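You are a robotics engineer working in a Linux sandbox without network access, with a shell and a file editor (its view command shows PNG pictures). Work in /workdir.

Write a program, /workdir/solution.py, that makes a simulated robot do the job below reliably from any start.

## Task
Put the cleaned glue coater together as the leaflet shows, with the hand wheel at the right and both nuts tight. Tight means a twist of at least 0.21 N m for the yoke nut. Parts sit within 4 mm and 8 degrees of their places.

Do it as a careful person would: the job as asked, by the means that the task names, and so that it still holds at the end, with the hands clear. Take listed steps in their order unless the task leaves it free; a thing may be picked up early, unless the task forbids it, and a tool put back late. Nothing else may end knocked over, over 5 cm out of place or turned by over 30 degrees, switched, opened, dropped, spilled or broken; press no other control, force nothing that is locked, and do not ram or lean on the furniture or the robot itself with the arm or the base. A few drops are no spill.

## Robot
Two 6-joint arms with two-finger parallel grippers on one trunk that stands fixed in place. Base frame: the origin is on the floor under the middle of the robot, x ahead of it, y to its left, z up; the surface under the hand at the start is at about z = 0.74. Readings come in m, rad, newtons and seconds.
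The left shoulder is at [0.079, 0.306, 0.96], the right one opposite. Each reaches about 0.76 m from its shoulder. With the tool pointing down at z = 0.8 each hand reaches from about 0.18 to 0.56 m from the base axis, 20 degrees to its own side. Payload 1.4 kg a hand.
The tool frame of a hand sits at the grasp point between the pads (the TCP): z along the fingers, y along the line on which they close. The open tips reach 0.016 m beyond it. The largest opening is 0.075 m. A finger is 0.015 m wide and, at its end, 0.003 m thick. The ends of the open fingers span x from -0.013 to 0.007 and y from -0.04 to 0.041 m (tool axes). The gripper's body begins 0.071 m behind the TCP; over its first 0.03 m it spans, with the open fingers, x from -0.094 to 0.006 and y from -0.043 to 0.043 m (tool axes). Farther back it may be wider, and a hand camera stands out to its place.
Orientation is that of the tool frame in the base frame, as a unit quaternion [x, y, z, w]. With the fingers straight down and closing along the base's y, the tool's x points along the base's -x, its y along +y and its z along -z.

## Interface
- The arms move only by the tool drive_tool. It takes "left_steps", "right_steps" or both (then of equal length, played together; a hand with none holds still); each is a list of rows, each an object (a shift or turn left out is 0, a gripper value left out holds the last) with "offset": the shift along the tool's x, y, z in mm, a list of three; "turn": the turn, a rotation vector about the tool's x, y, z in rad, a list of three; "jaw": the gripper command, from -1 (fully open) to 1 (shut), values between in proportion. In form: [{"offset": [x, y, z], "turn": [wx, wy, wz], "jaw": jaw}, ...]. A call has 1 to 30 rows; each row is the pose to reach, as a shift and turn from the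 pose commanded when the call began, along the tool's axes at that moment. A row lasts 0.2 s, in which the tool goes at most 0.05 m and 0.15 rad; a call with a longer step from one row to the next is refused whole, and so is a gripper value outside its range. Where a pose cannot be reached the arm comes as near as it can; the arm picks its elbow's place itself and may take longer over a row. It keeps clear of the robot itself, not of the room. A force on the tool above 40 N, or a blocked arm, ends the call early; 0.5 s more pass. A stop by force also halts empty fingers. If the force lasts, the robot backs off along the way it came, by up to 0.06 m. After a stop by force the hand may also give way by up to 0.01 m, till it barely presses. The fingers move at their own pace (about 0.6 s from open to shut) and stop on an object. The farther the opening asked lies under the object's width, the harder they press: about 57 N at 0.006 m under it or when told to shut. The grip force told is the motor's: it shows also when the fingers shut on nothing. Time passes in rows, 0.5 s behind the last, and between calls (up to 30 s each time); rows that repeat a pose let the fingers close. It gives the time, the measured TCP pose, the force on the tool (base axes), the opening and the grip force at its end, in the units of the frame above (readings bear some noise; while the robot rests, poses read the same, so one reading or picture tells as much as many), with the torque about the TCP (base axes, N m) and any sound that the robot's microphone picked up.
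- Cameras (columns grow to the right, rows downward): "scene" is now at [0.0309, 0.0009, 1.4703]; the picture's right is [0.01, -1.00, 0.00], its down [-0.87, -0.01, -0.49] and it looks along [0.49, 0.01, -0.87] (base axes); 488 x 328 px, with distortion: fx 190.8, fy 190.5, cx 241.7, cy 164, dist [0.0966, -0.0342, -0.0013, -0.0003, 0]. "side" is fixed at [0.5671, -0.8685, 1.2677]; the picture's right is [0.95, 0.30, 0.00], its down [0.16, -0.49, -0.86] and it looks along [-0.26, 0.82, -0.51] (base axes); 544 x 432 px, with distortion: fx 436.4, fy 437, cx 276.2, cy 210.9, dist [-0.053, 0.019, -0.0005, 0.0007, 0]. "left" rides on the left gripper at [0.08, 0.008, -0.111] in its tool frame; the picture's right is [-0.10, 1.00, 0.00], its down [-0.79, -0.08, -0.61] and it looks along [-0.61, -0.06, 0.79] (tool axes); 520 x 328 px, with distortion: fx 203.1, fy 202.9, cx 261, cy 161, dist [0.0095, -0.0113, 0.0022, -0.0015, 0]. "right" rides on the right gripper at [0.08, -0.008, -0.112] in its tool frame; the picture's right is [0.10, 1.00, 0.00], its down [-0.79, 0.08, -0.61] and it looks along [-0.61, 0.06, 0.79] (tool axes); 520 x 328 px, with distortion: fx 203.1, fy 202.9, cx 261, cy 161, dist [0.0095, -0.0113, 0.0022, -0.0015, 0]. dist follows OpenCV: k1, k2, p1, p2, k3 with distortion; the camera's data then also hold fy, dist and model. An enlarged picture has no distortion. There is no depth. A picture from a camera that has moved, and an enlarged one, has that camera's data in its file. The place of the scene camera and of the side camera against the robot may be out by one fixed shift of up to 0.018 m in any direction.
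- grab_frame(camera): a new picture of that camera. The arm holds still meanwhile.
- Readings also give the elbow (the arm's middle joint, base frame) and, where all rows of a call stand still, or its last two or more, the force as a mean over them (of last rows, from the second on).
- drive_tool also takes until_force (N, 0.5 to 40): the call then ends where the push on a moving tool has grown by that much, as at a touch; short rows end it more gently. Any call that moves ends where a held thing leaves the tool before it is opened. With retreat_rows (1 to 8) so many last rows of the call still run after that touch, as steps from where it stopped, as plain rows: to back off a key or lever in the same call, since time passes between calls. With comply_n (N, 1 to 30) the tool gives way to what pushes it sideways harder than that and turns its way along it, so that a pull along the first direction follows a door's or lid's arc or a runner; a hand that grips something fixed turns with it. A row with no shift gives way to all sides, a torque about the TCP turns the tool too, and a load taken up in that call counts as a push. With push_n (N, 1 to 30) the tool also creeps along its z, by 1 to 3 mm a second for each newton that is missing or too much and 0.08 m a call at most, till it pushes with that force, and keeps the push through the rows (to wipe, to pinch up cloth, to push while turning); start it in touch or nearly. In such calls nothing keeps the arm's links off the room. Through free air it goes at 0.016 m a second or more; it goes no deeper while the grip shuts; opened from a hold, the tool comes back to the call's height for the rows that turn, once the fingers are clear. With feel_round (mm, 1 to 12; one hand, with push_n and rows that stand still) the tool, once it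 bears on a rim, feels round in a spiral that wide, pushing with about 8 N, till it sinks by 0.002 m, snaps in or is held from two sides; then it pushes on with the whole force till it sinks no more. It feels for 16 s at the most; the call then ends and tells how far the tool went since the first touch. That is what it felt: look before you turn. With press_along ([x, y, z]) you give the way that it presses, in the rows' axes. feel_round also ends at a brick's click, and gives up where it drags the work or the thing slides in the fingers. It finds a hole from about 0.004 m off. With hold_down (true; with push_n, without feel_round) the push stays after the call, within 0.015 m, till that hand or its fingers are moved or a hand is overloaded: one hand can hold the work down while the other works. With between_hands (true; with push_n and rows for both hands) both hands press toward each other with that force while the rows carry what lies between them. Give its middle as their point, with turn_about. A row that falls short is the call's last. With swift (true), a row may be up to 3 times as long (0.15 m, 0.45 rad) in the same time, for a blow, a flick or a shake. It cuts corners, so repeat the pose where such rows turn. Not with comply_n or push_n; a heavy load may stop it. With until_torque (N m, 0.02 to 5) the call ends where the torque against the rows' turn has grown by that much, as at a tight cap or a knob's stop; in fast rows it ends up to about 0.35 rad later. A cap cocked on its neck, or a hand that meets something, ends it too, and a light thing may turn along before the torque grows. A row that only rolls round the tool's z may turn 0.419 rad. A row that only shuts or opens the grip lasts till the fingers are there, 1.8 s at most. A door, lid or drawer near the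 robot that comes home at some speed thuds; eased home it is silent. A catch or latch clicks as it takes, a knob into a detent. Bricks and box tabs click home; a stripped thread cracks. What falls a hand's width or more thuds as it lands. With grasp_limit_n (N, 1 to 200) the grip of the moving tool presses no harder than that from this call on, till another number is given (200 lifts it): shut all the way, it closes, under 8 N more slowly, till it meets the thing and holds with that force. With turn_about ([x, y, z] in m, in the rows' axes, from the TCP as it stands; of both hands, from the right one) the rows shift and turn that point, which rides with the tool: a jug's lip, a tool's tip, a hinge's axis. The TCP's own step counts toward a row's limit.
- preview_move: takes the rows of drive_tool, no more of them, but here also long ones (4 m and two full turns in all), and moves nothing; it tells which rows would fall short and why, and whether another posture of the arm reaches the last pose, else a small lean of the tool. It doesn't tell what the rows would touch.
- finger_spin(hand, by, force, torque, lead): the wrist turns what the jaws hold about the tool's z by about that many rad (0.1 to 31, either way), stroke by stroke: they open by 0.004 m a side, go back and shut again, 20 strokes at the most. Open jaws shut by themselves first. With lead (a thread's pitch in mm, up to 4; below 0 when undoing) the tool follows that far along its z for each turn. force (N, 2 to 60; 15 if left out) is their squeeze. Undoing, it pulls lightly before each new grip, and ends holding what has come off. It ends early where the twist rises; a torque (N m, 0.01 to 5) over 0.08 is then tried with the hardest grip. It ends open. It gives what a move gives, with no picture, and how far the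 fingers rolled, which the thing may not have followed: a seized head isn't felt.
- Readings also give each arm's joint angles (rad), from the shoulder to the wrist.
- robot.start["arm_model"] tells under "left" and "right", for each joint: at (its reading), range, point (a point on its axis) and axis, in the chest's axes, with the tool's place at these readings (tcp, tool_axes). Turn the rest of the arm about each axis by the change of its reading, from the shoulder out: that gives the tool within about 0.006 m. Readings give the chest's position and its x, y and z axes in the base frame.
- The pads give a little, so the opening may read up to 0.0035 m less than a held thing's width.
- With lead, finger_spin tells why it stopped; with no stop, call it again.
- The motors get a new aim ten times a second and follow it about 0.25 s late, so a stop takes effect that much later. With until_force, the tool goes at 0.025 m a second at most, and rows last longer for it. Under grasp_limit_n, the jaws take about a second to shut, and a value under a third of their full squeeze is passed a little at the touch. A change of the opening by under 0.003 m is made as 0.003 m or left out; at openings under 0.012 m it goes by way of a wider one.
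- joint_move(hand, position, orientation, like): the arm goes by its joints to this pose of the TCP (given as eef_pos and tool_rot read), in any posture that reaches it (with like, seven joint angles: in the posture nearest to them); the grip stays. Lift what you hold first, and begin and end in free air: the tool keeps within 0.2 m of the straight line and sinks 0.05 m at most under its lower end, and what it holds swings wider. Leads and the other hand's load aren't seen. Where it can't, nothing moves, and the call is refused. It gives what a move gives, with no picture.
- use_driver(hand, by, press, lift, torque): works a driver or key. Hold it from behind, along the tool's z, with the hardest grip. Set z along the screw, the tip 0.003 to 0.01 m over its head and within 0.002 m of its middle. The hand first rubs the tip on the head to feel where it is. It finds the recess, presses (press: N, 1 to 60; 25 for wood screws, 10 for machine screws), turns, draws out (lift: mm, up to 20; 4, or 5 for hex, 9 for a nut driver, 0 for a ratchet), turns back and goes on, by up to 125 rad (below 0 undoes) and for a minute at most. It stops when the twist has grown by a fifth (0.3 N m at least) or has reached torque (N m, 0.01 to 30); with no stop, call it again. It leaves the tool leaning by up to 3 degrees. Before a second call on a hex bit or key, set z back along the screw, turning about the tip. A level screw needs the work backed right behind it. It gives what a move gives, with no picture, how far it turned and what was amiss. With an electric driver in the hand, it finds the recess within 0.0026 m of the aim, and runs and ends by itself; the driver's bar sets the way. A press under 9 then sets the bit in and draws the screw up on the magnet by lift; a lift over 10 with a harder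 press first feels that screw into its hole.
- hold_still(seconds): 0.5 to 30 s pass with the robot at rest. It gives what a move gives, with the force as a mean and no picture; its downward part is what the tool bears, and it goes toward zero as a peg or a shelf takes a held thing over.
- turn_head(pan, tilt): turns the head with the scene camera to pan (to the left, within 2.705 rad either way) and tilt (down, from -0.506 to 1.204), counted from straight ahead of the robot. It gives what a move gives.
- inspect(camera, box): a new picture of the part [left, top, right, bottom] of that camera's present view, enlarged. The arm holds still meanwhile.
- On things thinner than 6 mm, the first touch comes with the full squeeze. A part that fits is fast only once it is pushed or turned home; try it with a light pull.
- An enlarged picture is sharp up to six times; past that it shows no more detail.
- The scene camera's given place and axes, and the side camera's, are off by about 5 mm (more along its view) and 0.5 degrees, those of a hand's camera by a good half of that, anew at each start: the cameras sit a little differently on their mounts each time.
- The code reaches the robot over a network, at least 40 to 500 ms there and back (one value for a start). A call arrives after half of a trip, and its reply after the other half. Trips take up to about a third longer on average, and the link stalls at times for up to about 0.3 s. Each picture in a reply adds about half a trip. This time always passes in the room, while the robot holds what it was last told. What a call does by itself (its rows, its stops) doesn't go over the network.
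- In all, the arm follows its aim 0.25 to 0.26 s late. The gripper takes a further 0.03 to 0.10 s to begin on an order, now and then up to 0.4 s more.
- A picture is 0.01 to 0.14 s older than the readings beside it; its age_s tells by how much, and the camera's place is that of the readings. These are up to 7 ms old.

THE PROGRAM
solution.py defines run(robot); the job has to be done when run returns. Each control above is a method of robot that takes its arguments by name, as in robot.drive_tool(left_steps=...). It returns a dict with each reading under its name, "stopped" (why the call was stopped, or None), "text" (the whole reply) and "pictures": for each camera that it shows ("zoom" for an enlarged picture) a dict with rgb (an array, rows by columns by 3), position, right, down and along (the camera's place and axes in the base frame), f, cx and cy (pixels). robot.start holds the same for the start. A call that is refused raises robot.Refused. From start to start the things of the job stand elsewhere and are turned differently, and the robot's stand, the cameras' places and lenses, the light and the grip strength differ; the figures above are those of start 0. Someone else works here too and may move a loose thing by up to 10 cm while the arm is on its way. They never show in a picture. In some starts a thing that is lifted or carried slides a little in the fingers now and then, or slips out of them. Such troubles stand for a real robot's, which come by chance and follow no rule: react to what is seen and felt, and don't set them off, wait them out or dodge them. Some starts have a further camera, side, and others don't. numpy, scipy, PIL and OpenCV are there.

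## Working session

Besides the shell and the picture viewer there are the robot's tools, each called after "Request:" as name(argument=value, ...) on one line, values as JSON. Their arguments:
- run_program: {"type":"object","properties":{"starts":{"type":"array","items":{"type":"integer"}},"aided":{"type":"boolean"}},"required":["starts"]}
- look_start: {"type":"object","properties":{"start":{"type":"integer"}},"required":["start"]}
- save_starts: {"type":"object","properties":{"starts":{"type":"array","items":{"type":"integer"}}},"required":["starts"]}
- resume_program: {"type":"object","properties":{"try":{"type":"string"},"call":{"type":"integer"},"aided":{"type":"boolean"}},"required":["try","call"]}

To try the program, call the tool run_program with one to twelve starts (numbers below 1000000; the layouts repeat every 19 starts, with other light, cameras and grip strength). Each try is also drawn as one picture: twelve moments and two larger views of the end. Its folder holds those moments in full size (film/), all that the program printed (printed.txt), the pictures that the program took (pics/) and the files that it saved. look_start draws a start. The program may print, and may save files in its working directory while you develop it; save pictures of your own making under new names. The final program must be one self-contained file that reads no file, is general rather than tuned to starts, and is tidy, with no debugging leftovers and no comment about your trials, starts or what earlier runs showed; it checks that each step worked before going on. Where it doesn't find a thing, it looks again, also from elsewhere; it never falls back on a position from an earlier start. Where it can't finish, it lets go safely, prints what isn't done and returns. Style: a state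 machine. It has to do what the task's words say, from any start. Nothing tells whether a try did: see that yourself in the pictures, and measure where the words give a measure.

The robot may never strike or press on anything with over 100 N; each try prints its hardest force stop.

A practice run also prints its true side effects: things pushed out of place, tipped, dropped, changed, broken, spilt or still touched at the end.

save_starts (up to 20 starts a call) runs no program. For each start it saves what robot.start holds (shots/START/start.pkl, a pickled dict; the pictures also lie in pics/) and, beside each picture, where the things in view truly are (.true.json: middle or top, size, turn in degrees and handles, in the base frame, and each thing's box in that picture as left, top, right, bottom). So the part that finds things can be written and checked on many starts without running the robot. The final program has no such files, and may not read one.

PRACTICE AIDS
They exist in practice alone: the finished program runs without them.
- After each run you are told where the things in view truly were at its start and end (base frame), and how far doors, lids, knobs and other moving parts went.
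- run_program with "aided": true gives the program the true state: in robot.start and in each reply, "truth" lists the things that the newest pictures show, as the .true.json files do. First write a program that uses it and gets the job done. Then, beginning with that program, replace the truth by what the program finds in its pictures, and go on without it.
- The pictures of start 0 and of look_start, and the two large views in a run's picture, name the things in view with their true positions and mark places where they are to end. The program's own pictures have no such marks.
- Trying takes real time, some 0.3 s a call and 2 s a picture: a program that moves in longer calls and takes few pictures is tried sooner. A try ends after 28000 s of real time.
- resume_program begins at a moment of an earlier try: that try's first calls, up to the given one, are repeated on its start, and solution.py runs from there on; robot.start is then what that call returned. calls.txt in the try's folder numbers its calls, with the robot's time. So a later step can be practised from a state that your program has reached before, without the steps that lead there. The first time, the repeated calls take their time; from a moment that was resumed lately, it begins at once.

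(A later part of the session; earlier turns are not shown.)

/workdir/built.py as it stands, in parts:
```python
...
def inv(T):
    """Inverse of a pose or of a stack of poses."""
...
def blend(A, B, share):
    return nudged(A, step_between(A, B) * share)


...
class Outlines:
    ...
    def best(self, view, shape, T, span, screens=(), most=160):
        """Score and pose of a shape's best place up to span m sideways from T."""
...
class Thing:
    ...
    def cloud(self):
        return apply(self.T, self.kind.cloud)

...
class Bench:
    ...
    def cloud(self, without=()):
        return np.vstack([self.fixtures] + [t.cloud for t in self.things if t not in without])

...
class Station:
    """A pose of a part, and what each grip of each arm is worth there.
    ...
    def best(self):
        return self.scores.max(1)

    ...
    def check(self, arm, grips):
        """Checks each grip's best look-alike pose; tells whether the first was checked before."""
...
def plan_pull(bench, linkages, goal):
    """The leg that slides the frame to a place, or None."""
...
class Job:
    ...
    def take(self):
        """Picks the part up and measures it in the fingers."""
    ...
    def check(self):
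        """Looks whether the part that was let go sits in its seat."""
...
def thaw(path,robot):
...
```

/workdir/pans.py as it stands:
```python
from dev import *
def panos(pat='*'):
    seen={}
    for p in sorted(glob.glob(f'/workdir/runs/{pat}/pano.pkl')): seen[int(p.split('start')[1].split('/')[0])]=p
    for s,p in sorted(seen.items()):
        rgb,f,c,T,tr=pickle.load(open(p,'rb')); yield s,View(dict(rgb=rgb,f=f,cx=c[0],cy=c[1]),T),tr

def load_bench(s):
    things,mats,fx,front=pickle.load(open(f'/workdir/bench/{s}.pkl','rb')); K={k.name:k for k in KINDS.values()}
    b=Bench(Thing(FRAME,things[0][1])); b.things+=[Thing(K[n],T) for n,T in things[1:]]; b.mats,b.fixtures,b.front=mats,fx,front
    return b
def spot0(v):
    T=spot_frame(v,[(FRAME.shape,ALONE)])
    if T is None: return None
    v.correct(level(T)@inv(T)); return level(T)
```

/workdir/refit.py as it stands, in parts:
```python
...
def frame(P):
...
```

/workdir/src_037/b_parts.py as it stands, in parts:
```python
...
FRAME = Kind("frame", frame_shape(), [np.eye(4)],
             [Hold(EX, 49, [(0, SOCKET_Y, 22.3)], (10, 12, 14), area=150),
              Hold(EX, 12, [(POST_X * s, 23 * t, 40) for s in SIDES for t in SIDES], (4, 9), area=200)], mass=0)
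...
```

```bash
cd /workdir; grep -n "FRAME = " -A22 src/b_parts.py; grep -n "class Hold" -A75 src/b_parts.py; cat > /tmp/p1.py <<'E'
from view import *
job,state,n=thaw('runs/037_start88/ck_82.pkl',None)
b=job.bench
print(state, b.frame.T, job.berth)
goal=job.berth
ends=[Station(b,job.linkages,FRAME,T,b.cloud([b.frame])) for T in (b.frame.T,goal)]
for e in ends: print(np.isfinite(e.scores).sum((1,2)))
print((np.isfinite(ends[0].best())&np.isfinite(ends[1].best())).sum(1))
for arm in (0,1):
  for e in ends:
    g=np.flatnonzero(np.isfinite(e.best()[arm]))
    if len(g): e.check(arm,g)
for e in ends: print(np.isfinite(e.scores).sum((1,2)))
print((np.isfinite(ends[0].best())&np.isfinite(ends[1].best())).sum(1))
for s in np.linspace(0.2,1,9):
    l=plan_pull(b,job.linkages,blend(b.frame.T,goal,s)); print(s,l and (l.arm,l.width,inv(b.frame.T)[:3]@l.take[:,3]))
E
OMP_NUM_THREADS=1 PYTHONPATH=. python3 /tmp/p1.py; grep -h "^[0-9]* PULL" runs/03[237]_*/notes.txt
```

```text
215:FRAME = Kind("frame", frame_shape(), [np.eye(4)],
216-             [Hold(EX, 49, [(0, SOCKET_Y, 22.3)], (10, 12, 14), area=150),
217-              Hold(EX, 12, [(POST_X * s, 23 * t, 40) for s in SIDES for t in SIDES], (4, 9), area=200)], mass=0)
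218-TROUGH = Kind("trough", trough_shape(), turns(EZ, 2),
219-              [Hold(EY, 55.6, along_x(45, 9, z=4), (7, 11), area=160),
220-               Hold(EY, 1.5, along_x(30, 15, 27.2, 5), (9, 12), -0.4, 140),
221-               Hold(EX, 1.5, [(57.9, 0, 5)], (9, 12), -0.6, 140)], [EZ], 0.1, (-0.27, -0.12, -0.15, 0.35, 0.09, 0.12))
222-LOWER = Kind("lower bearing", Shape(grooved(-8, 8) + flanges(-8, 8), spacing=1), turns(EZ, 2),
223-             bearing_holds([0], 16), [EZ, EX, EY], 0.06, (-0.2, 0.26, 0.52, 0.55, 0.17, 0.26))
224-MIDDLE = Kind("middle bearing", Shape(grooved(0, 21) + grooved(0, -21) + flanges(-21, 21), spacing=1),
225-              with_flip(turns(EZ, 2), EX), bearing_holds([0, 12], 42), [EX, EY],
226-              colour=(0.3, -0.1, -0.09, 0.4, 0.07, 0.09))
227-UPPER = Kind("upper bearing", Shape(grooved(3.4, -12.5) + flanges(-12.5, 3.4)
228-                                    + [lathe(((3.4, 3.5), (10.4, 3.5), (12.5, 2.55)), sides=20)], spacing=1),
229-             turns(EZ, 2), bearing_holds([-4.5], 16, -4.5), [EX, EY, (0, 0.58, 0.81), (0.81, 0, 0.58)],
230-             colour=(-0.6, -0.15, -0.2, 0.42, 0.08, 0.1))
231-SLEEVE = Kind("sleeve", Shape([lathe(((-10, 8), (10, 8)))], [(rim(3.9, 10 * s), s * EZ) for s in SIDES], 1),
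232-              with_flip(turns(EZ, 36), EX),
233-              [Hold(EY, 16, [(0, 0, z) for z in (-4, 0, 4)], (2, 6, 9, 12, 13.5, 15.5), area=90, spare=7),
234-               Hold(EZ, 20, [(0, 0, 0)], (6, 10), -0.6, 80)], [EX], 0.01, (-0.35, -0.72, -0.88, 0.5, 0.22, 0.24))
235-NUT = Kind("nut", Shape([lathe(((-2.1, 15), (8, 15)), sides=12), lathe(((-8, 8.3), (-2.1, 8.3)), sides=24)],
236-                        [(rim(4.2, 8 * s), s * EZ) for s in SIDES], 1), turns(EZ, 36),
237-           [Hold(EY, 29.4, [(0, 0, 3)], (4, 7, 10, 12), area=50), Hold(EY, 29.4, [(0, 0, 0)], (12, 14, 16), -0.5, 50)],
148:class Hold:
149-    """Two opposite faces that the fingers can close on (mm).
150-
151-    anchors lie midway between the faces; depths say how far along the fingers
152-    an anchor may lie; cants are the angles by which the fingers may be askew
153-    about the part's x.
154-    """
155-
156-    def __init__(self, axis, width, anchors, depths, worth=0.0, area=110, cants=(0,), spare=9):
157-        self.axis, self.width, self.anchors = axis, width * MM, np.array(anchors, float) * MM
158-        self.depths, self.worth, self.area = np.array(depths) * MM, worth, area * MM ** 2
159-        self.cants, self.spare = np.array(cants) * DEG, spare * MM
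160-
161-
162-class Kind:
163-    """A sort of part: its shape, its symmetry, how it may be held and how it may lie.
164-
165-    colour gives its tones against those of a mat, and how far they may differ; raised
166-    is how high its stands hold it (mm).
167-    """
168-
169-    def __init__(self, name, shape, alike, holds, downs=(), mass=0.03, colour=None, raised=0):
170-        self.name, self.shape, self.alike, self.holds = name, shape, np.array(alike), holds
171-        self.mass, self.colour, self.raised = mass, colour, raised * MM
172-        self.axis = unit(rotvec(self.alike[1])).round() if len(alike) > 30 else None
173-        self.rests = [pose(R=swing(down, -EZ)) for down in [-EZ, *downs]]
174-        self.stances = []
175-        for T in (spin @ rest for rest in self.rests for spin in turns(EZ, 36)):
176-            if all(angle_between(self.nearest(T, other), other) > 6 * DEG for other in self.stances):
177-                self.stances.append(T)
178-        self.cloud = shape.skin(4 * MM)
179-        self._grips = None
180-
181-    @property
182-    def grips(self):
183-        if self._grips is None:
184-            self._grips = Grips(self)
185-        return self._grips
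186-
187-    def lowest(self, T):
188-        return float(apply(T, self.shape.corners)[:, 2].min())
189-
190-    def nearest(self, T, other):
191-        """Of the poses that look like T, the one turned most like the other."""
192-        return max(T @ self.alike, key=lambda A: np.sum(A[:3, :3] * other[:3, :3]))
193-
194-    def twins(self, T):
195-        """The poses, turned over from T, that fill about the same room and yet differ."""
196-        poses = [T]
197-        for axis in np.eye(3):
198-            flipped = T @ about(self.cloud.mean(0), rot(np.pi * axis))
199-            if all(angle_between(self.nearest(flipped, other), other) > 1 for other in poses):
200-                poses.append(flipped)
201-        return poses[1:]
202-
203-
204-def along_x(reach, step, y=0, z=0):
205-    return [(x, y, z) for x in range(-reach, reach + 1, step)]
206-
207-
208-def bearing_holds(levels, height, middle=0):
209-    depths = (4, 9, 12, 15, 18)
210-    return [Hold(EX, 20, [(0, y, z) for z in levels for y in (-6, 0, 6)], depths, area=150),
211-            Hold(EY, 32, [(8.3 * s, 0, z) for z in levels for s in SIDES], (6, 9, 12, 14), -0.8, 80),
212-            Hold(EZ, height, [(0, 11 * s, middle) for s in SIDES], (4, 9, 13), -0.4, 100)]
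213-
214-
215-FRAME = Kind("frame", frame_shape(), [np.eye(4)],
216-             [Hold(EX, 49, [(0, SOCKET_Y, 22.3)], (10, 12, 14), area=150),
217-              Hold(EX, 12, [(POST_X * s, 23 * t, 40) for s in SIDES for t in SIDES], (4, 9), area=200)], mass=0)
218-TROUGH = Kind("trough", trough_shape(), turns(EZ, 2),
219-              [Hold(EY, 55.6, along_x(45, 9, z=4), (7, 11), area=160),
220-               Hold(EY, 1.5, along_x(30, 15, 27.2, 5), (9, 12), -0.4, 140),
221-               Hold(EX, 1.5, [(57.9, 0, 5)], (9, 12), -0.6, 140)], [EZ], 0.1, (-0.27, -0.12, -0.15, 0.35, 0.09, 0.12))
222-LOWER = Kind("lower bearing", Shape(grooved(-8, 8) + flanges(-8, 8), spacing=1), turns(EZ, 2),
223-             bearing_holds([0], 16), [EZ, EX, EY], 0.06, (-0.2, 0.26, 0.52, 0.55, 0.17, 0.26))
68 PULL [ 0.586 -0.019  0.74 ] [ 0.496 -0.029  0.74 ] ('right', np.float64(0.012), array([0.078, 0.027, 0.041]))
65 PULL [ 0.511 -0.013  0.74 ] [ 0.411 -0.003  0.74 ] ('right', np.float64(0.049), array([ 0.   , -0.058,  0.034]))
78 PULL [0.521 0.027 0.74 ] [0.391 0.027 0.74 ] ('left', np.float64(0.049), array([ 0.   , -0.058,  0.034]))
65 PULL [0.467 0.088 0.74 ] [0.387 0.078 0.74 ] ('left', np.float64(0.049), array([ 0.   , -0.051,  0.034]))
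64 PULL [0.528 0.06  0.74 ] [0.428 0.05  0.74 ] ('left', np.float64(0.049), array([ 0.   , -0.057,  0.034]))
84 PULL [0.488 0.118 0.74 ] [0.388 0.108 0.74 ] ('left', np.float64(0.049), array([ 0.   , -0.054,  0.034]))
67 PULL [ 0.555 -0.04   0.74 ] [ 0.495 -0.01   0.74 ] ('left', np.float64(0.012), array([ 0.078, -0.023,  0.044]))
69 PULL [0.507 0.123 0.74 ] [0.387 0.073 0.74 ] ('left', np.float64(0.012), array([-0.078, -0.023,  0.044]))
63 PULL [ 0.573 -0.021  0.74 ] [0.483 0.029 0.74 ] ('right', np.float64(0.012), array([0.078, 0.024, 0.044]))
88 PULL [0.497 0.012 0.743] [0.483 0.029 0.74 ] ('left', np.float64(0.049), array([ 0.   , -0.058,  0.034]))
68 PULL [0.571 0.008 0.74 ] [0.501 0.018 0.74 ] ('left', np.float64(0.049), array([-0.   , -0.061,  0.034]))
69 PULL [ 0.584 -0.029  0.74 ] [ 0.484 -0.039  0.74 ] ('right', np.float64(0.012), array([0.078, 0.027, 0.041]))
68 PULL [ 0.586 -0.019  0.74 ] [ 0.476 -0.029  0.74 ] ('right', np.float64(0.012), array([0.078, 0.027, 0.041]))
78 PULL [0.521 0.026 0.74 ] [0.391 0.026 0.74 ] ('left', np.float64(0.049), array([-0.   , -0.058,  0.034]))
63 PULL [ 0.573 -0.021  0.74 ] [0.463 0.029 0.74 ] ('right', np.float64(0.012), array([0.078, 0.024, 0.044]))
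90 PULL [0.477 0.011 0.742] [0.463 0.029 0.74 ] ('left', np.float64(0.049), array([ 0.   , -0.057,  0.034]))
68 PULL [0.571 0.008 0.74 ] [0.471 0.018 0.74 ] ('left', np.float64(0.049), array([ 0.   , -0.061,  0.034]))
108 PULL [0.511 0.015 0.74 ] [0.471 0.015 0.74 ] ('right', np.float64(0.012), array([ 0.078, -0.023,  0.044]))
67 PULL [0.493 0.102 0.74 ] [0.393 0.082 0.74 ] ('left', np.float64(0.049), array([ 0.   , -0.057,  0.034]))
64 PULL [0.531 0.068 0.74 ] [0.391 0.058 0.74 ] ('left', np.float64(0.049), array([-0.   , -0.046,  0.034]))
64 PULL [0.54  0.031 0.74 ] [0.42  0.031 0.74 ] ('right', np.float64(0.012), array([-0.078, -0.025,  0.044]))
68 PULL [0.475 0.025 0.74 ] [0.385 0.025 0.74 ] ('left', np.float64(0.049), array([ 0.   , -0.057,  0.034]))
104 PULL [0.462 0.024 0.74 ] [0.385 0.025 0.74 ] ('left', np.float64(0.049), array([-0.   , -0.055,  0.034]))
63 PULL [0.543 0.067 0.74 ] [0.403 0.057 0.74 ] ('left', np.float64(0.049), array([ 0.   , -0.058,  0.034]))
82 PULL [0.566 0.014 0.74 ] [0.386 0.024 0.74 ] ('left', np.float64(0.049), array([ 0.   , -0.06 ,  0.035]))
85 PULL [0.541 0.068 0.74 ] [0.411 0.048 0.74 ] ('left', np.float64(0.012), array([-0.078, -0.023,  0.044]))
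67 PULL [0.493 0.102 0.74 ] [0.393 0.082 0.74 ] ('left', np.float64(0.049), array([-0.   , -0.057,  0.034]))
63 PULL [0.543 0.067 0.74 ] [0.403 0.057 0.74 ] ('left', np.float64(0.049), array([ 0.   , -0.058,  0.034]))
65 PULL [ 0.509 -0.015  0.74 ] [ 0.409 -0.005  0.74 ] ('right', np.float64(0.049), array([-0.   , -0.058,  0.034]))
68 PULL [0.467 0.102 0.74 ] [0.387 0.092 0.74 ] ('left', np.float64(0.049), array([ 0.   , -0.051,  0.034]))
70 PULL [0.527 0.066 0.74 ] [0.397 0.056 0.74 ] ('left', np.float64(0.049), array([ 0.   , -0.057,  0.034]))
88 PULL [0.491 0.114 0.74 ] [0.391 0.104 0.74 ] ('left', np.float64(0.049), array([ 0.   , -0.054,  0.034]))
65 PULL [ 0.559 -0.021  0.74 ] [ 0.469 -0.011  0.74 ] ('left', np.float64(0.012), array([ 0.078, -0.025,  0.049]))
65 PULL [0.486 0.133 0.74 ] [0.386 0.073 0.74 ] ('left', np.float64(0.012), array([-0.078, -0.023,  0.044]))
82 PULL [0.58  0.007 0.74 ] [0.39  0.027 0.74 ] None
83 PULL [0.58  0.007 0.74 ] [0.39  0.027 0.74 ] None
84 PULL [0.58  0.007 0.74 ] [0.39  0.027 0.74 ] None
66 PULL [0.544 0.033 0.74 ] [0.414 0.033 0.74 ] ('left', np.float64(0.012), array([0.078, 0.023, 0.044]))
78 PULL [0.577 0.051 0.74 ] [0.397 0.051 0.74 ] ('left', np.float64(0.049), array([ 0.   , -0.058,  0.034]))Traceback (most recent call last):
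  File "/tmp/p1.py", line 1, in <module>
    from view import *
  File "/workdir/view.py", line 1, in <module>
    from dev import *
  File "/workdir/dev.py", line 4, in <module>
    exec(compile(_src,'/workdir/built.py','exec'),globals())
    ~~~~^^^^^^^^^^^^^^^^^^^^^^^^^^^^^^^^^^^^^^^^^^^^^^^^^^^^
  File "/workdir/built.py", line 13, in <module>
    import cv2
ModuleNotFoundError: No module named 'cv2'
```

```bash
cd /workdir; echo $PYTHONPATH; cp /tmp/p1.py p1.py; OMP_NUM_THREADS=1 python3 p1.py
```

```text
State.PULL [[-0.002  1.     0.     0.58 ]
 [-1.    -0.002  0.     0.007]
 [ 0.     0.     1.     0.74 ]
 [ 0.     0.     0.     1.   ]] [[-0.002  1.     0.     0.39 ]
 [-1.    -0.002  0.     0.027]
 [ 0.     0.     1.     0.74 ]
 [ 0.     0.     0.     1.   ]]
[13 13]
[41 28]
[13 13]
[13 13]
[15 15]
[0 0]
0.2 (0, np.float64(0.049), array([-0.   , -0.061,  0.034]))
0.30000000000000004 (0, np.float64(0.049), array([-0.   , -0.061,  0.034]))
0.4 (0, np.float64(0.049), array([-0.   , -0.061,  0.034]))
0.5 (0, np.float64(0.049), array([-0.   , -0.061,  0.034]))
0.6000000000000001 (0, np.float64(0.049), array([-0.   , -0.061,  0.034]))
0.7 (0, np.float64(0.049), array([-0.   , -0.061,  0.034]))
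0.8 (0, np.float64(0.049), array([-0.   , -0.061,  0.034]))
0.9000000000000001 (1, np.float64(0.049), array([-0.   , -0.06 ,  0.035]))
1.0 None
```

```bash
cd /workdir; for r in runs/037_*; do echo "== $r"; grep -h "TEXT\|STOPPED\|TROUBLE\|NOT SEATED\|FETCH\|RAKE " $r/notes.txt | cut -c1-170 | head -14; done; cat layouts.py | head -70; cat layall.sh
```

```text
== runs/037_start58
817 RAKE [-59.193  -9.806   0.   ] 60.0 [ 0.164  1.492  0.689 -0.132  1.356 -1.709]
833 RAKE [-59.231  -9.572   0.   ] 47.5 [0.154 1.238 0.94  0.1   1.77  1.043]
== runs/037_start67
568 TROUBLE the sleeve does not go in
== runs/037_start76
566 STOPPED stopped in row 5 (left hand): the held thing left the tool; the commanded pose is now the measured one
566 TROUBLE the yoke has slipped
595 STOPPED stopped in row 7 (left hand): the held thing left the tool; the commanded pose is now the measured one
595 TROUBLE the yoke has slipped
== runs/037_start80
236 STOPPED stopped in row 7 (left hand): the held thing left the tool; the commanded pose is now the measured one
236 TROUBLE the steel roller has slipped
264 STOPPED stopped in row 5 (left hand): the held thing left the tool; the commanded pose is now the measured one
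264 TROUBLE the steel roller has slipped
668 TROUBLE the nut is not where it was
== runs/037_start81
302 TROUBLE the middle bearing is not where it was
818 RAKE [-59.381  -8.598   0.   ] 65.0 [ 0.118  1.497  0.718 -0.141  1.772  1.322]
== runs/037_start83
163 STOPPED stopped in row 7 (right hand): the held thing left the tool; the commanded pose is now the measured one
163 TROUBLE the lower bearing has slipped
628 STOPPED stopped in row 5 (left hand): the held thing left the tool; the commanded pose is now the measured one
628 TROUBLE the yoke has slipped
845 STOPPED stopped in row 5 (right hand): the held thing left the tool; the commanded pose is now the measured one
845 TROUBLE the nut has slipped
== runs/037_start84
== runs/037_start87
== runs/037_start88
91 TROUBLE no way is found to bring the trough to its place
109 TROUBLE no way is found to bring the trough to its place
124 TROUBLE no way is found to bring the trough to its place
139 TROUBLE no way is found to bring the trough to its place
154 TROUBLE no way is found to bring the trough to its place
169 TROUBLE no way is found to bring the trough to its place
184 TROUBLE no way is found to bring the trough to its place
== runs/037_start91
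392 NOT SEATED
918 TEXT left hand out of reach, approached as far as the arm can: row 1 (row 1: the arm can't take that pose from this posture; short by 0.0 m and 0.052 rad)
918 TROUBLE the left arm was stopped: out of reach
== runs/037_start94
from pans import *
for s in map(int,sys.argv[1:]):
    b=load_bench(s); L=[Linkage(h) for h in HANDS]; t0=time.time(); g=berth(b); out=[]; x0=b.frame.place.copy()
    if norm(g[:3,3]-x0)>0.02:
        b.reserved=swept(b.frame.T,g); way=cKDTree(b.reserved[:,:2])
        for t in [t for t in b.things[1:] if way.query(t.cloud[:,:2])[0].min()<18*MM]:
            legs=plan_aside(b,L,t); out.append(f'aside:{t.kind.name[:4]}:{bool(legs)}')
            if legs: t.T=legs[0].goal.T
        leg=plan_pull(b,L,g); b.reserved=b.reserved[:0]
        if leg: b.move_frame(g)
        else: out.append('NOPULL')
    for step in leaflet_steps():
        for _ in step:
            seats=[x for x in step if not x.thing]; loose=[t for t in b.things if t.kind is step[0].kind and not t.seat]
            (legs,w),t=max(((plan(b,L,t,seats),t) for t in loose),key=lambda p:p[0][1])
            seat=legs[-1].goal.seat if legs else seats[0]
            out.append(f'{t.kind.name[:4]}{len(legs)}:{w:.1f}' if legs else f'**{t.kind.name} {t.place[:2]} r={norm(t.place[:2]-L[0].shoulder[:2]):.3f}**')
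            if not legs: out.append(f'rake:{(lambda w: w and round(norm(w[2])/MM))(plan_rake(b,L,t))}')
            t.T=b.frame.T@seat.at; t.seat=seat; seat.thing=t
            if t.kind is NUT:
                st=plan_strokes(b,L,seat); out.append(f'({len(st[0][1])}@{np.degrees(np.arccos(-st[0][1][0,2,2])):.0f})' if st else '**NOSTROKE**')
    print(s,x0[:2].round(2),round(yaw_of(b.frame.T)/DEG),b.frame.place[:2].round(2),' '.join(out),round(time.time()-t0),flush=True)
(OMP_NUM_THREADS=1 python3 layouts.py 0 1 4 9 11 18 21 22 24 > /tmp/d1 2>&1 &  OMP_NUM_THREADS=1 python3 layouts.py 25 26 27 29 31 32 33 34 35 > /tmp/d2 2>&1; wait); cat /tmp/d1 /tmp/d2
```

```bash
cd /workdir; cat src/f_arm.py src/i_fit.py
```

```text
# ---------------------------------------------------------------- moving an arm

NO_PUSH = np.zeros(3)


class Trouble(Exception):
    """A step did not go as it should."""


class Lost(Trouble):
    """A thing is not where it was."""

    def __init__(self, message, thing=None):
        super().__init__(message)
        self.thing = thing


class Slipped(Trouble):
    """The fingers have shut further on what they held."""


class NoWay(Trouble):
    """The arm cannot get where it should go; nothing has moved."""


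def box_round(camera, points, margin):
    """The part of a camera's picture that shows these points with a margin (m)."""
    pixels, depth = camera.project(points)
    spare = (margin * camera.f / depth)[:, None] * (1 + ((pixels - camera.centre) / camera.f) ** 2)
    low, high = (np.clip(p, 0, camera.size) for p in ((pixels - spare).min(0), (pixels + spare).max(0)))
    half = camera.size * max(((high - low) / camera.size).max(), 1 / 6) / 2
    middle = np.clip((low + high) / 2, half, camera.size - half)
    return [int(round(v)) for v in np.r_[middle - half, middle + half]]


def bent(q):
    """Joint angles, drawn in where the elbow is too straight for the robot to follow them."""
    return q + np.maximum(LEAST_BEND - q[..., 2:3], 0) * (0, -0.49, 1, -0.51, 0, 0)


class Arm:
    """An arm with soft, rubbing joints, its gripper and its camera.

    Poses are true ones.  The aims sent to the robot lie beyond them by what
    friction and loads take away, and the links trail the motors by their play.
    """

    STIFFNESS = np.array([80.0, 80.0, 80.0, 10.0, 10.0, 10.0])
    PLAY = np.array([2.4, 0.8, 0.3, 0.1, 1.3, 0.7]) * 1e-3
    LAG = np.array([[-7, -18, -16, -13, -13, -11], [6.5, 20, 10, 13, 12, 10]]) * 1e-3
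    PARKED = np.array([-1.05, -0.25, 1.85, 1.05, np.pi / 2, 0.0])

    def __init__(self, robot, hand):
        self.robot, self.hand = robot, hand
        self.linkage = Linkage(hand)
        self.lag = self.LAG.copy()
        self.opening = WIDEST
        self.held = self.grip = self.aim = self.other = None
        self.push, self.held_gap = NO_PUSH, 0.0
        self.q = self.motors = np.zeros(6)
        self._read(robot.start)
        self.camera = View(robot.start["pictures"][hand])
        self.mount = self.read_mount = inv(self.linkage.read_tool(self.motors)) @ self.camera.T

    def _trail(self, motors):
        self.motors, self.q = motors, np.clip(self.q, motors - self.PLAY, motors + self.PLAY)

    def _read(self, reply):
        self._trail(np.delete(np.array(reply[self.hand + "_joint angles"], float), 2))
        self.gap = float(reply[self.hand + "_finger_gap"])
        self.text = reply["text"]
        self.stopped = reply["stopped"] or ("out of reach" if "hand out of reach" in self.text else None)

    @property
    def tool(self):
        return self.linkage.tool(self.q)

    @property
    def load(self):
        """Pose of the held part."""
        return self.tool @ self.grip

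    @property
    def parked(self):
        return np.abs(self.q - self.PARKED).max() < 0.2

    def _ask(self, control, **arguments):
        try:
            self._read(control(**arguments))
        except self.robot.Refused as refusal:
            raise Trouble(f"a move was refused: {refusal}")
        if self.stopped:
            self.other.aim = None

    def _take_over(self):
        """Makes the commanded pose a known one, as it is not at the start or after a stop of either arm."""
        aim = self.q + self.lag.mean(0) + self._yielding(self.q, NO_PUSH)
        T = self.linkage.read_tool(aim)
        self._ask(self.robot.joint_move, hand=self.hand, position=T[:3, 3].tolist(),
                  orientation=Rotation.from_matrix(T[:3, :3]).as_quat().tolist())
        self.aim, self.push = aim, NO_PUSH

    def _rows(self, aims):
        """Splits a series of joint aims into calls whose rows keep the limits."""
        aims = np.vstack([self.aim, aims])
        while True:
            tools = self.linkage.read_tool(aims)
            steps = inv(tools[:-1]) @ tools[1:]
            long = np.flatnonzero((np.linalg.norm(steps[:, :3, 3], axis=1) > 0.048)
                                  | (np.trace(steps, axis1=1, axis2=2) < 2 + 2 * np.cos(0.145)))
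            if not len(long):
                return [aims[k:k + 30] for k in range(1, len(aims), 30)]
            aims = np.insert(aims, long + 1, (aims[long] + aims[long + 1]) / 2, axis=0)

    def _drive(self, aims, **options):
        jaw = float(np.clip(1 - 2 * self.opening / WIDEST, -1, 1))
        for part in self._rows(np.clip(aims, LIMITS[:, 0] + 0.004, LIMITS[:, 1] - 0.004)):
            back = inv(self.linkage.read_tool(self.aim))
            steps = back @ self.linkage.read_tool(part)
            rows = [{"offset": (T[:3, 3] / MM).tolist(), "turn": rotvec(T).tolist(), "jaw": jaw} for T in steps]
            self._ask(self.robot.drive_tool, **{self.hand + "_steps": rows}, **options)
            self.aim = None if self.stopped else part[-1]
            if self.held and self.gap < self.held_gap - 4 * MM:
                self.held_gap = self.gap
                raise Slipped(f"the {self.held.kind.name} has slipped")
            if self.stopped:
                raise Trouble(f"the {self.hand} arm was stopped: {self.stopped}")

    def _yielding(self, q, push):
        """How far the joints give under the held part's weight and a push (N) through it."""
        T = self.linkage.read_tool(q)
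        if self.held:
            push, T = push + 9.81 * self.held.kind.mass * EZ, T @ self.grip
        return self.linkage.jacobian(q, T[:3, 3])[:3].T @ push / self.STIFFNESS if push.any() else 0.0

    def _lead(self, path, pushes):
        """Drives along a path; gives the way that each joint went last, and from where."""
        if self.aim is None:
            self._take_over()
        around = np.vstack([self.q, path, path[-1]])
        moving = np.ptp(around, axis=0) > 2e-3
        way, since, aims = np.zeros(6), self.q, []
        for k, (q, push) in enumerate(zip(path, pushes)):
            ahead = around[k + 2] - around[k]
            new = np.where(moving & (np.abs(ahead) > 3e-4), np.sign(ahead), way)
            since, way = np.where(new * way < 0, around[k], since), new
            aims.append(q + self.lag.mean(0) + way * (self.lag[1] - self.lag[0]) / 2 + self._yielding(q, push))
        self.push = pushes[-1]
        self._drive(aims + aims[-1:])
        self.q = np.clip(since, self.motors - self.PLAY, self.motors + self.PLAY)
        return way, since

    def follow(self, path, pushes=None):
        """Takes the joints through a row of angles each; without pushes it learns their lag."""
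        path = bent(np.asarray(path))
        if pushes is not None:
            self._lead(path, pushes)
            return
        known = self.lag
        for rows in (path, path[-1:], path[-1:]):
            way, since = self._lead(rows, np.zeros((len(rows), 3)))
            short = np.clip(path[-1] - self.q, -0.012, 0.012) * (way * (path[-1] - since) > 3e-3)
            self.lag = np.clip(self.lag + short * np.where(np.array([[-1], [1]]) == way, 0.55, 0.2),
                               self.LAG - 0.022, self.LAG + 0.022)
            if norm(self.linkage.tool(path[-1])[:3, 3] - self.tool[:3, 3]) < 15 * MM:
                return
        self.lag = known
        raise Trouble(f"something is in the {self.hand} arm's way")

    def _line(self, poses, pace, least):
        """Joint angles along straight lines through the poses, and how far along each row is."""
        way, along = [], []
        for k, (A, B) in enumerate(zip([self.tool, *poses], poses)):
            step = step_between(A, B)
            count = int(max(norm(step[:3]) / pace, 0.15 * norm(step[3:]) / pace, least[k])) + 1
            way += [nudged(A, step * (n + 1) / count) for n in range(count)]
            along += [k + (n + 1) / count for n in range(count)]
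        path = np.array([self.linkage.joints_near(T) for T in way])
        if self.linkage.slack(path).min() < min(-0.035, self.linkage.slack(self.q) - 0.01):
            raise NoWay(f"the {self.hand} arm cannot reach where it should go")
        return path, along

    def move(self, *poses, pace=8 * MM):
        """Moves the tool through free air, along straight lines through the poses."""
        self.follow(self._line(poses, pace, [0] * len(poses))[0])

    def press(self, *stages, pace=3 * MM):
        """Moves the tool where it may touch; each stage is a pose and the push (N) to have there."""
        pushes = np.vstack([self.push] + [push for _, push in stages])
        path, along = self._line([T for T, _ in stages], pace, np.linalg.norm(np.diff(pushes, axis=0), axis=1))
        self.follow(path, np.transpose([np.interp(along, range(len(pushes)), p) for p in pushes.T]))

    def relax(self):
        """Stops pressing, and stays where it is."""
        self.press((self.tool, NO_PUSH))

    def settle(self, T, within=1.2 * MM):
        """Works off what a move has left between the tool and a pose."""
        for _ in range(3):
            miss = step_between(self.tool, T)
            if norm(miss[:3]) < within and norm(miss[3:]) < within / 0.08:
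                break
            self.move(T)

    def set_jaws(self, opening, limit=200):
        """Moves the fingers, which press with the limit (N) at most."""
        self.opening = opening
        if self.aim is None:
            self._take_over()
        self._drive([self.aim] * 3, grasp_limit_n=limit)

    def twist(self, point, way):
        """The torque about the upright through a point that the joints' give tells, after a move this way."""
        given = self.aim - self.q - self.lag.mean(0) - way * (self.lag[1] - self.lag[0]) / 2
        noise = np.array([0.4, 0.6, 0.6, 0.05, 0.05, 0.04])
        slopes = self.linkage.jacobian(self.q, self.linkage.read_tool(self.q)[:3] @ inv(self.tool) @ np.r_[point, 1])
        slopes = slopes / noise
        known = np.diag(np.array([5.0, 5.0, 5.0, 0.15, 0.15, 1.0]) ** -2)
        return np.linalg.solve(slopes @ slopes.T + known, slopes @ (given * self.STIFFNESS / noise))[5]

    def look(self, points, margin):
        """An enlarged picture of these points."""
        self.camera.T = self.tool @ self.mount
        picture = self.robot.inspect(camera=self.hand, box=box_round(self.camera, points, margin))
        picture = picture["pictures"]["zoom"]
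        self._trail(self.linkage.read_joints(camera_pose(picture) @ inv(self.read_mount)))
        return View(picture, self.tool @ self.mount, gripper_screens(self.tool, self.gap))

    def _room(self, bench, path, cloud, tree, wanted):
        """The least room that gripper, arm and held part have at each row of a path."""
        tools = self.linkage.tool(np.asarray(path))
        gap = self.gap if self.held else max(self.gap, self.opening)
        apart, above = bench.clearance(self.linkage, tools, gap, cloud)
        if wanted > Field.FAR:
            apart = np.where(apart < Field.FAR - MM, apart, tree.query(gripper_corners(tools, gap))[0].min(1))
        room = np.minimum(apart, above)
        if self.held:
            points = self.held.kind.cloud[::max(1, len(self.held.kind.cloud) // 250)]
            points = np.array([apply(T @ self.grip, points) for T in tools])
            apart = tree.query(points, distance_upper_bound=0.03)[0] - 2 * MM
            room = np.minimum(room, np.minimum(apart, points[..., 2] - bench.ground(points)).min(1))
        return room

    def _lifted(self, q, height, tuck):
        """A posture like q with the tool at least so high, and drawn toward the shoulder."""
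        T = self.linkage.tool(q)
        inward = unit((self.linkage.shoulder - T[:3, 3]) * (1, 1, 0))
        q = bent(self.linkage.joints(shifted(T, max(height - T[2, 3], 0) * EZ + tuck * inward)))
        return np.clip(q, LIMITS[:, 0] + 0.05, LIMITS[:, 1] - 0.05)

    def _spaced(self, postures):
        """Rows of joint angles that lead through the postures, slower at both ends."""
        path = [postures[0]]
        for a, b in zip(postures, postures[1:]):
            step = step_between(self.linkage.read_tool(a), self.linkage.read_tool(b))
            size = max(norm(step[:3]) / 0.028, np.abs(b - a).max() / 0.11)
            path += list(np.linspace(a, b, int(np.ceil(size)) + 1)[1:])
        if len(path) > 1:
            path[1:1] = [0.65 * path[0] + 0.35 * path[1]]
            path[-1:-1] = [path[-1] + share * (path[-2] - path[-1]) for share in (0.45, 0.15)]

    def route(self, bench, goal, wanted=22 * MM):
        """The lowest way to a posture that keeps the wanted room, or else the roomiest, in shorter rows."""
        cloud = bench.cloud([self.held])
        tree = cKDTree(cloud[::2], balanced_tree=False)
        ends = self._room(bench, [self.q, goal], cloud, tree, wanted) - 1.5 * MM
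        places = [self.linkage.tool(q)[:3, 3] for q in (self.q, goal)]
        best, least = None, -np.inf
        tucks = ((0,), (0, 0.06), (0, 0.14), (0.06,), (0.14,))
        for tuck, height in itertools.product(tucks, (0, 0.84, 0.88, 0.92, 0.96, 1.0, 1.05)):
            ups = [[self._lifted(q, height, t) for t in tuck] for q in (self.q, goal)]
            path = self._spaced([self.q, *ups[0], *ups[1][::-1], goal])
            tips = self.linkage.tool(path)[:, :3, 3]
            need = np.min([end + 0.25 * np.linalg.norm(tips - p, axis=1) for end, p in zip(ends, places)], 0)
            room = self._room(bench, path, cloud, tree, wanted)
            spare = (room - np.minimum(need, wanted)).min()
            if spare >= 0:
                return path
            if spare > least and (spare > -0.6 * wanted or room.min() > min(ends.min(), wanted - 18 * MM)):
                best, least = path, spare
        if best is None:
            raise NoWay(f"the {self.hand} arm finds no free way")
        return np.linspace(best[:-1], best[1:], 3, axis=1)[:, 1:].reshape(-1, 6)

    def travel(self, bench, T):
        if norm(T[:3, 3] - self.tool[:3, 3]) > 0.06 or angle_between(T, self.tool) > 20 * DEG:
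            self.linkage.drift = np.eye(4)
        self.follow(self.route(bench, self.linkage.joints_near(T)))

    def rise(self):
        """Parks the arm by a way high above the table."""
        self.follow(self._spaced([self.q, self._lifted(self.q, 1.02, 0), self.PARKED]))

    def park(self, bench):
        self.linkage.drift = np.eye(4)
        if not self.parked:
            try:
                self.follow(self.route(bench, self.PARKED))
            except NoWay:
                self.rise()

    def withdraw(self, by=STAND_OFF):
        """Takes the empty fingers back the way they came, or else upward."""
        for T in (backed(self.tool, by), shifted(backed(self.tool, by / 2), by / 2 * EZ), backed(self.tool, by / 2)):
            try:
                return self.move(T)
            except NoWay:
                continue


# ---------------------------------------------------------------- fitting a part

class Fitting:
    """A held part on its way into a seat.  Heights count from the seat; axes are the frame's."""

    SHIFTS = [0.7 * MM * np.sqrt(k) * rot(2.4 * k * EZ)[0, :2] for k in range(14)]
    SPIRAL = 7 * np.pi * np.sqrt(np.arange(1, 79) / 78)
    WEIGHT = 1.8

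    def __init__(self, arm, bench, leg):
        self.arm, self.bench, self.seat = arm, bench, leg.goal.seat
        self.drop = leg.goal.drop_for(leg.leave)
        self.at = self.seat.home(inv(bench.frame.T) @ leg.leave @ arm.grip)
        if self.seat.kind is SLEEVE:
            pins = [apply(inv(bench.frame.T), t.place) for t in bench.things if t.kind is UPPER]
            self.at[:2, 3] = min(pins, key=lambda pin: norm(pin - self.at[:3, 3]))[:2]
        self.foot = np.r_[self.at[:2, 3], self.seat.kind.lowest(self.at)]
        self.deep = min(0.55 * self.seat.mouth, 4 * MM)

    def over(self, height, shift=(0, 0), lean=(0, 0), spin=0):
        """The tool pose that holds the part so high, shifted, leaning and turned."""
        leaning = about(self.foot, rot(np.r_[lean, spin])) @ self.at
        return self.bench.frame.T @ shifted(leaning, np.r_[shift, height]) @ inv(self.arm.grip)

    def push(self, x, y, z):
        return self.bench.frame.T[:3, :3] @ (x, y, z)

    @property
    def offset(self):
        """Where the part's foot is, from its place in the seat."""
        return apply(inv(self.bench.frame.T) @ self.arm.load @ inv(self.at), self.foot) - self.foot

    def look(self, spread):
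        """Measures the part in the fingers, and the frame."""
        arm, bench = self.arm, self.bench
        views = [arm.look(extent(self.seat.kind.shape, arm.load), 10 * MM)]
        measure_grip(arm, bench, views[0], 1 * MM)
        if not sight_frame(arm, bench, views, spread):
            raise Trouble("the frame does not show where it was")

    def approaches(self):
        """The shifts and leans in which the gripper has room at the mouth, the larger leans first."""
        arm, seat = self.arm, self.seat
        cloud, ways = self.bench.cloud([arm.held]), []
        for size, corner in itertools.product((1, 0.6, 0.25), np.array([(1, 1), (-1, -1), (1, -1), (-1, 1)])):
            aside, lean = seat.aside * corner, seat.lean * corner[::-1] * size
            tools = np.array([self.over(seat.mouth + h * MM, aside * s, lean) for h, s in ((6, 1), (0, 1), (-3, 0))])
            apart = self.bench.clearance(arm.linkage, tools, arm.gap, cloud)[0].min()
            slack = arm.linkage.slack(arm.linkage.joints(tools)).min()
            if apart > 1.5 * MM and slack > 0.02 and not any(np.allclose(aside, w[0]) for w in ways):
                ways.append((aside, lean))
        return ways or [(seat.aside * s, (0, 0)) for s in SIDES]

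    @property
    def depth(self):
        """How far the part has gone into its guides."""
        return self.seat.mouth - self.offset[2]

    def stir(self, shift):
        """Rests the part lightly on its guides and slides it round in a widening spiral till it sinks."""
        arm, low, rub = self.arm, self.seat.mouth - 1 * MM, self.seat.rub
        hover = self.over(low + 4.5 * MM, shift)
        arm.move(hover, pace=2 * MM)
        arm.settle(hover, 1 * MM)
        a = self.offset
        arm.press((self.over(low, shift), NO_PUSH), (self.over(low, shift), -self.WEIGHT * EZ), pace=1 * MM)
        note("  stir", np.array(shift) / MM, *[(v - self.seat.mouth * EZ) / MM for v in (a, self.offset)])
        for angles in np.split(self.SPIRAL, 6):
            if self.depth > self.deep:
                break
            stages = []
            for angle in angles:
                out, along = rot(EZ * angle)[:2, :2].T
                spot = shift + out * angle * 0.23 * MM
                stages.append((self.over(low, spot, spin=1.2 * DEG * np.sin(2.4 * angle)),
                               self.WEIGHT * self.push(*rub * along, -1)))
            arm.press(*stages)
            note("    at", spot / MM, (self.offset - self.seat.mouth * EZ) / MM, (spot - self.offset[:2]) @ along / MM)

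    def catch(self, aside, lean):
        """Sets the part on its guides, slides it till an edge catches, and rights it."""
        arm, mouth = self.arm, self.seat.mouth
        x, y = -np.sign(aside) * self.seat.shove
        hover = self.over(mouth + 6 * MM, aside, lean)
        arm.move(self.over(mouth + 9 * MM), hover, pace=4 * MM)
        arm.settle(hover)
        arm.press((self.over(mouth - 3 * MM, aside, lean), NO_PUSH), pace=2 * MM)
        arm.press((self.over(mouth - 3 * MM, -aside / 3, lean), self.push(x, y, -1)), pace=1 * MM)
        arm.press((self.over(mouth - 4 * MM, -aside / 3), self.push(x / 2, y / 2, -2)),
                  (self.over(max(mouth - 14 * MM, self.drop - 3 * MM)), NO_PUSH))
        note("  catch", aside / MM, np.array(lean) / DEG, (self.offset - mouth * EZ) / MM)

    def descend(self):
        """Takes the part past the studs to just above its guides."""
        arm, seat = self.arm, self.seat
        for shift in self.SHIFTS[:1] + self.SHIFTS[5:10]:
            arm.settle(self.over(seat.clear, shift))
            arm.press((self.over(seat.mouth + 9 * MM, shift), NO_PUSH), pace=4 * MM)
            note("  descend", (self.offset - seat.mouth * EZ) / MM)
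            if self.offset[2] < seat.mouth + 15 * MM:
                return
            arm.press((self.over(seat.clear, self.offset[:2]), NO_PUSH))
            self.look(1.5 * MM)
        raise Trouble(f"the {seat.kind.name} does not get past the studs")

    def entered(self, doubts=1):
        """Looks whether the part is in its guides; in doubt it is eased on and looked at again."""
        self.arm.relax()
        self.look(1.5 * MM)
        note("  depth", (self.offset - self.seat.mouth * EZ) / MM, mm(step_between(self.bench.frame.T @ self.at, self.arm.load))[3:])
        aside = norm(self.offset[:2])
        if self.depth > self.deep and aside < 4.5 * MM:
            return True
        if not doubts or self.depth < self.deep - 2 * MM or aside > 8 * MM:
            return False
        lower = self.over(max(self.offset[2] - 4 * MM, self.drop), self.offset[:2] / 2)
        self.arm.press((lower, -1.5 * EZ), pace=2 * MM)
        return self.entered(doubts - 1)

    def enter(self):
        """Brings the part from above into its guides."""
        arm, seat = self.arm, self.seat
        arm.travel(self.bench, self.over(seat.clear))
        self.look(2.5 * MM)
        self.descend()
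        blocked = 0
        for attempt, shift in enumerate(self.SHIFTS):
            self.look(1 * MM)
            catches, stirs = divmod(attempt, seat.stirs + 1)
            if stirs < seat.stirs:
                self.stir(shift)
            else:
                ways = self.approaches()
                self.catch(*ways[(seat.tries + catches) % len(ways)])
            if self.depth > self.deep - 1.5 * MM and self.entered():
                return
            blocked += self.depth < -5 * MM
            if blocked == 3:
                break
            arm.press((self.over(seat.mouth + 7 * MM, self.offset[:2]), NO_PUSH))
        raise Trouble(f"the {seat.kind.name} does not go in")

    def lower(self):
        """Takes the part down its guides to where it is let go."""
        arm, seat = self.arm, self.seat
        for force in (1, 2):
            if self.offset[2] > self.drop + 1.7 * force * MM:
                out = self.push(seat.outward * force, 0, 0)
                arm.press((self.over(min(self.offset[2], self.drop + 9 * MM)), out),
                          (self.over(self.drop - 1 * MM), out - 1.5 * force * EZ * (self.drop == 0)), pace=3 * MM)
                note("  down", self.drop / MM, self.offset / MM)
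                arm.relax()


class Screwing:
    """A nut on its stud, and the strokes in which an arm turns it."""

    PITCH = 1.25 * MM
    TIGHT = 0.45

    def __init__(self, arm, bench, seat, tools):
        self.arm, self.bench, self.nut, self.tools = arm, bench, seat.thing, tools
        self.home = bench.frame.T @ seat.at
        self.height = self.highest = self.nut.place[2] - self.home[2, 3]
        self.advance = self.PITCH * (len(tools) - 1) * STROKE_STEP / (2 * np.pi)
        self.running = [0.12]

    def path(self, above=0.0):
        return self.arm.linkage.joints(shifted(self.tools, (max(self.height, 0) + above) * EZ))

    def look(self):
        """Measures how high the nut stands, which cannot be much higher than before."""
        arm, bench, nut = self.arm, self.bench, self.nut
        nut.T = shifted(self.home, self.height * EZ)
        views = [arm.look(extent(NUT.shape, nut.T), 10 * MM)]
        if sight_frame(arm, bench, views, 2 * MM):
            known = prior((0.6 * MM, 0.6 * MM, 2 * MM), 1 * DEG)
            found = fit(views[:1], [(NUT.shape, ALONE)], nut.T, known, 5 * MM, screens_near(bench, nut))
            note("nut", found.share, (found.T[2, 3] - self.home[2, 3]) / MM)
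            if found.share > 0.3:
                self.height = self.highest = min(found.T[2, 3] - self.home[2, 3], self.highest + 0.3 * MM)

    def turn(self, path, first, last):
        """Turns the gripped nut along a part of the stroke; gives the torque beyond that of free running."""
        self.arm.follow(path[first + 1:last + 1], np.tile(-EZ, (last - first, 1)))
        return -self.arm.twist(self.nut.place, np.sign(path[last] - path[last - 1])) - np.median(self.running)

    def stroke(self):
        """Grips the nut and turns it, near its seat in small steps; tells whether it is tight."""
        arm, path = self.arm, self.path()
        arm.set_jaws(0.0)
        if not 25 * MM < arm.gap < 31 * MM:
            raise Trouble("the nut is not between the fingers")
        at, torque, free = 0, 0.0, int((self.height - 1.2 * MM) / self.advance * (len(path) - 1))
        while at < len(path) - 1 and torque < self.TIGHT:
            until = min(at + 1 if torque > 0.15 else max(free, at + 2), len(path) - 1)
            at, torque = until, self.turn(path, at, until)
            note("  turn", at, torque, self.height / MM, mm(step_between(arm.linkage.tool(path[at]), arm.tool)))
        if free >= at and torque < 0.2:
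            self.running.append(torque + np.median(self.running))
        arm.set_jaws(STROKE_OPENING)
        self.height -= self.advance * at / (len(path) - 1)
        return at, torque >= self.TIGHT

    def tighten(self):
        """Runs the nut down till it holds against a fresh stroke from the start."""
        arm, at = self.arm, len(self.tools) // 2
        arm.opening = STROKE_OPENING
        arm.travel(self.bench, backed(shifted(self.tools[at], self.height * EZ), 40 * MM))
        self.look()
        arm.move(shifted(self.tools[at], self.height * EZ))
        turned = 0.0
        for count in itertools.count(1):
            arm.follow(np.vstack([self.path(3 * MM)[at::-1], self.path()[[0, 0]]]))
            arm.settle(arm.linkage.tool(self.path()[0]), 2.5 * MM)
            at, tight = self.stroke()
            turned += self.advance
            if tight or count % 3 == 0 or self.height < 2.5 * MM:
                self.look()
            tight &= at <= 4 and self.height < 1.7 * MM
            if tight or turned > 20 * MM:
                break
        arm.move(backed(arm.tool, STAND_OFF))
        self.nut.T = shifted(self.home, max(self.height, 0) * EZ)
        if not tight:
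            raise Trouble("a nut does not get tight")
```

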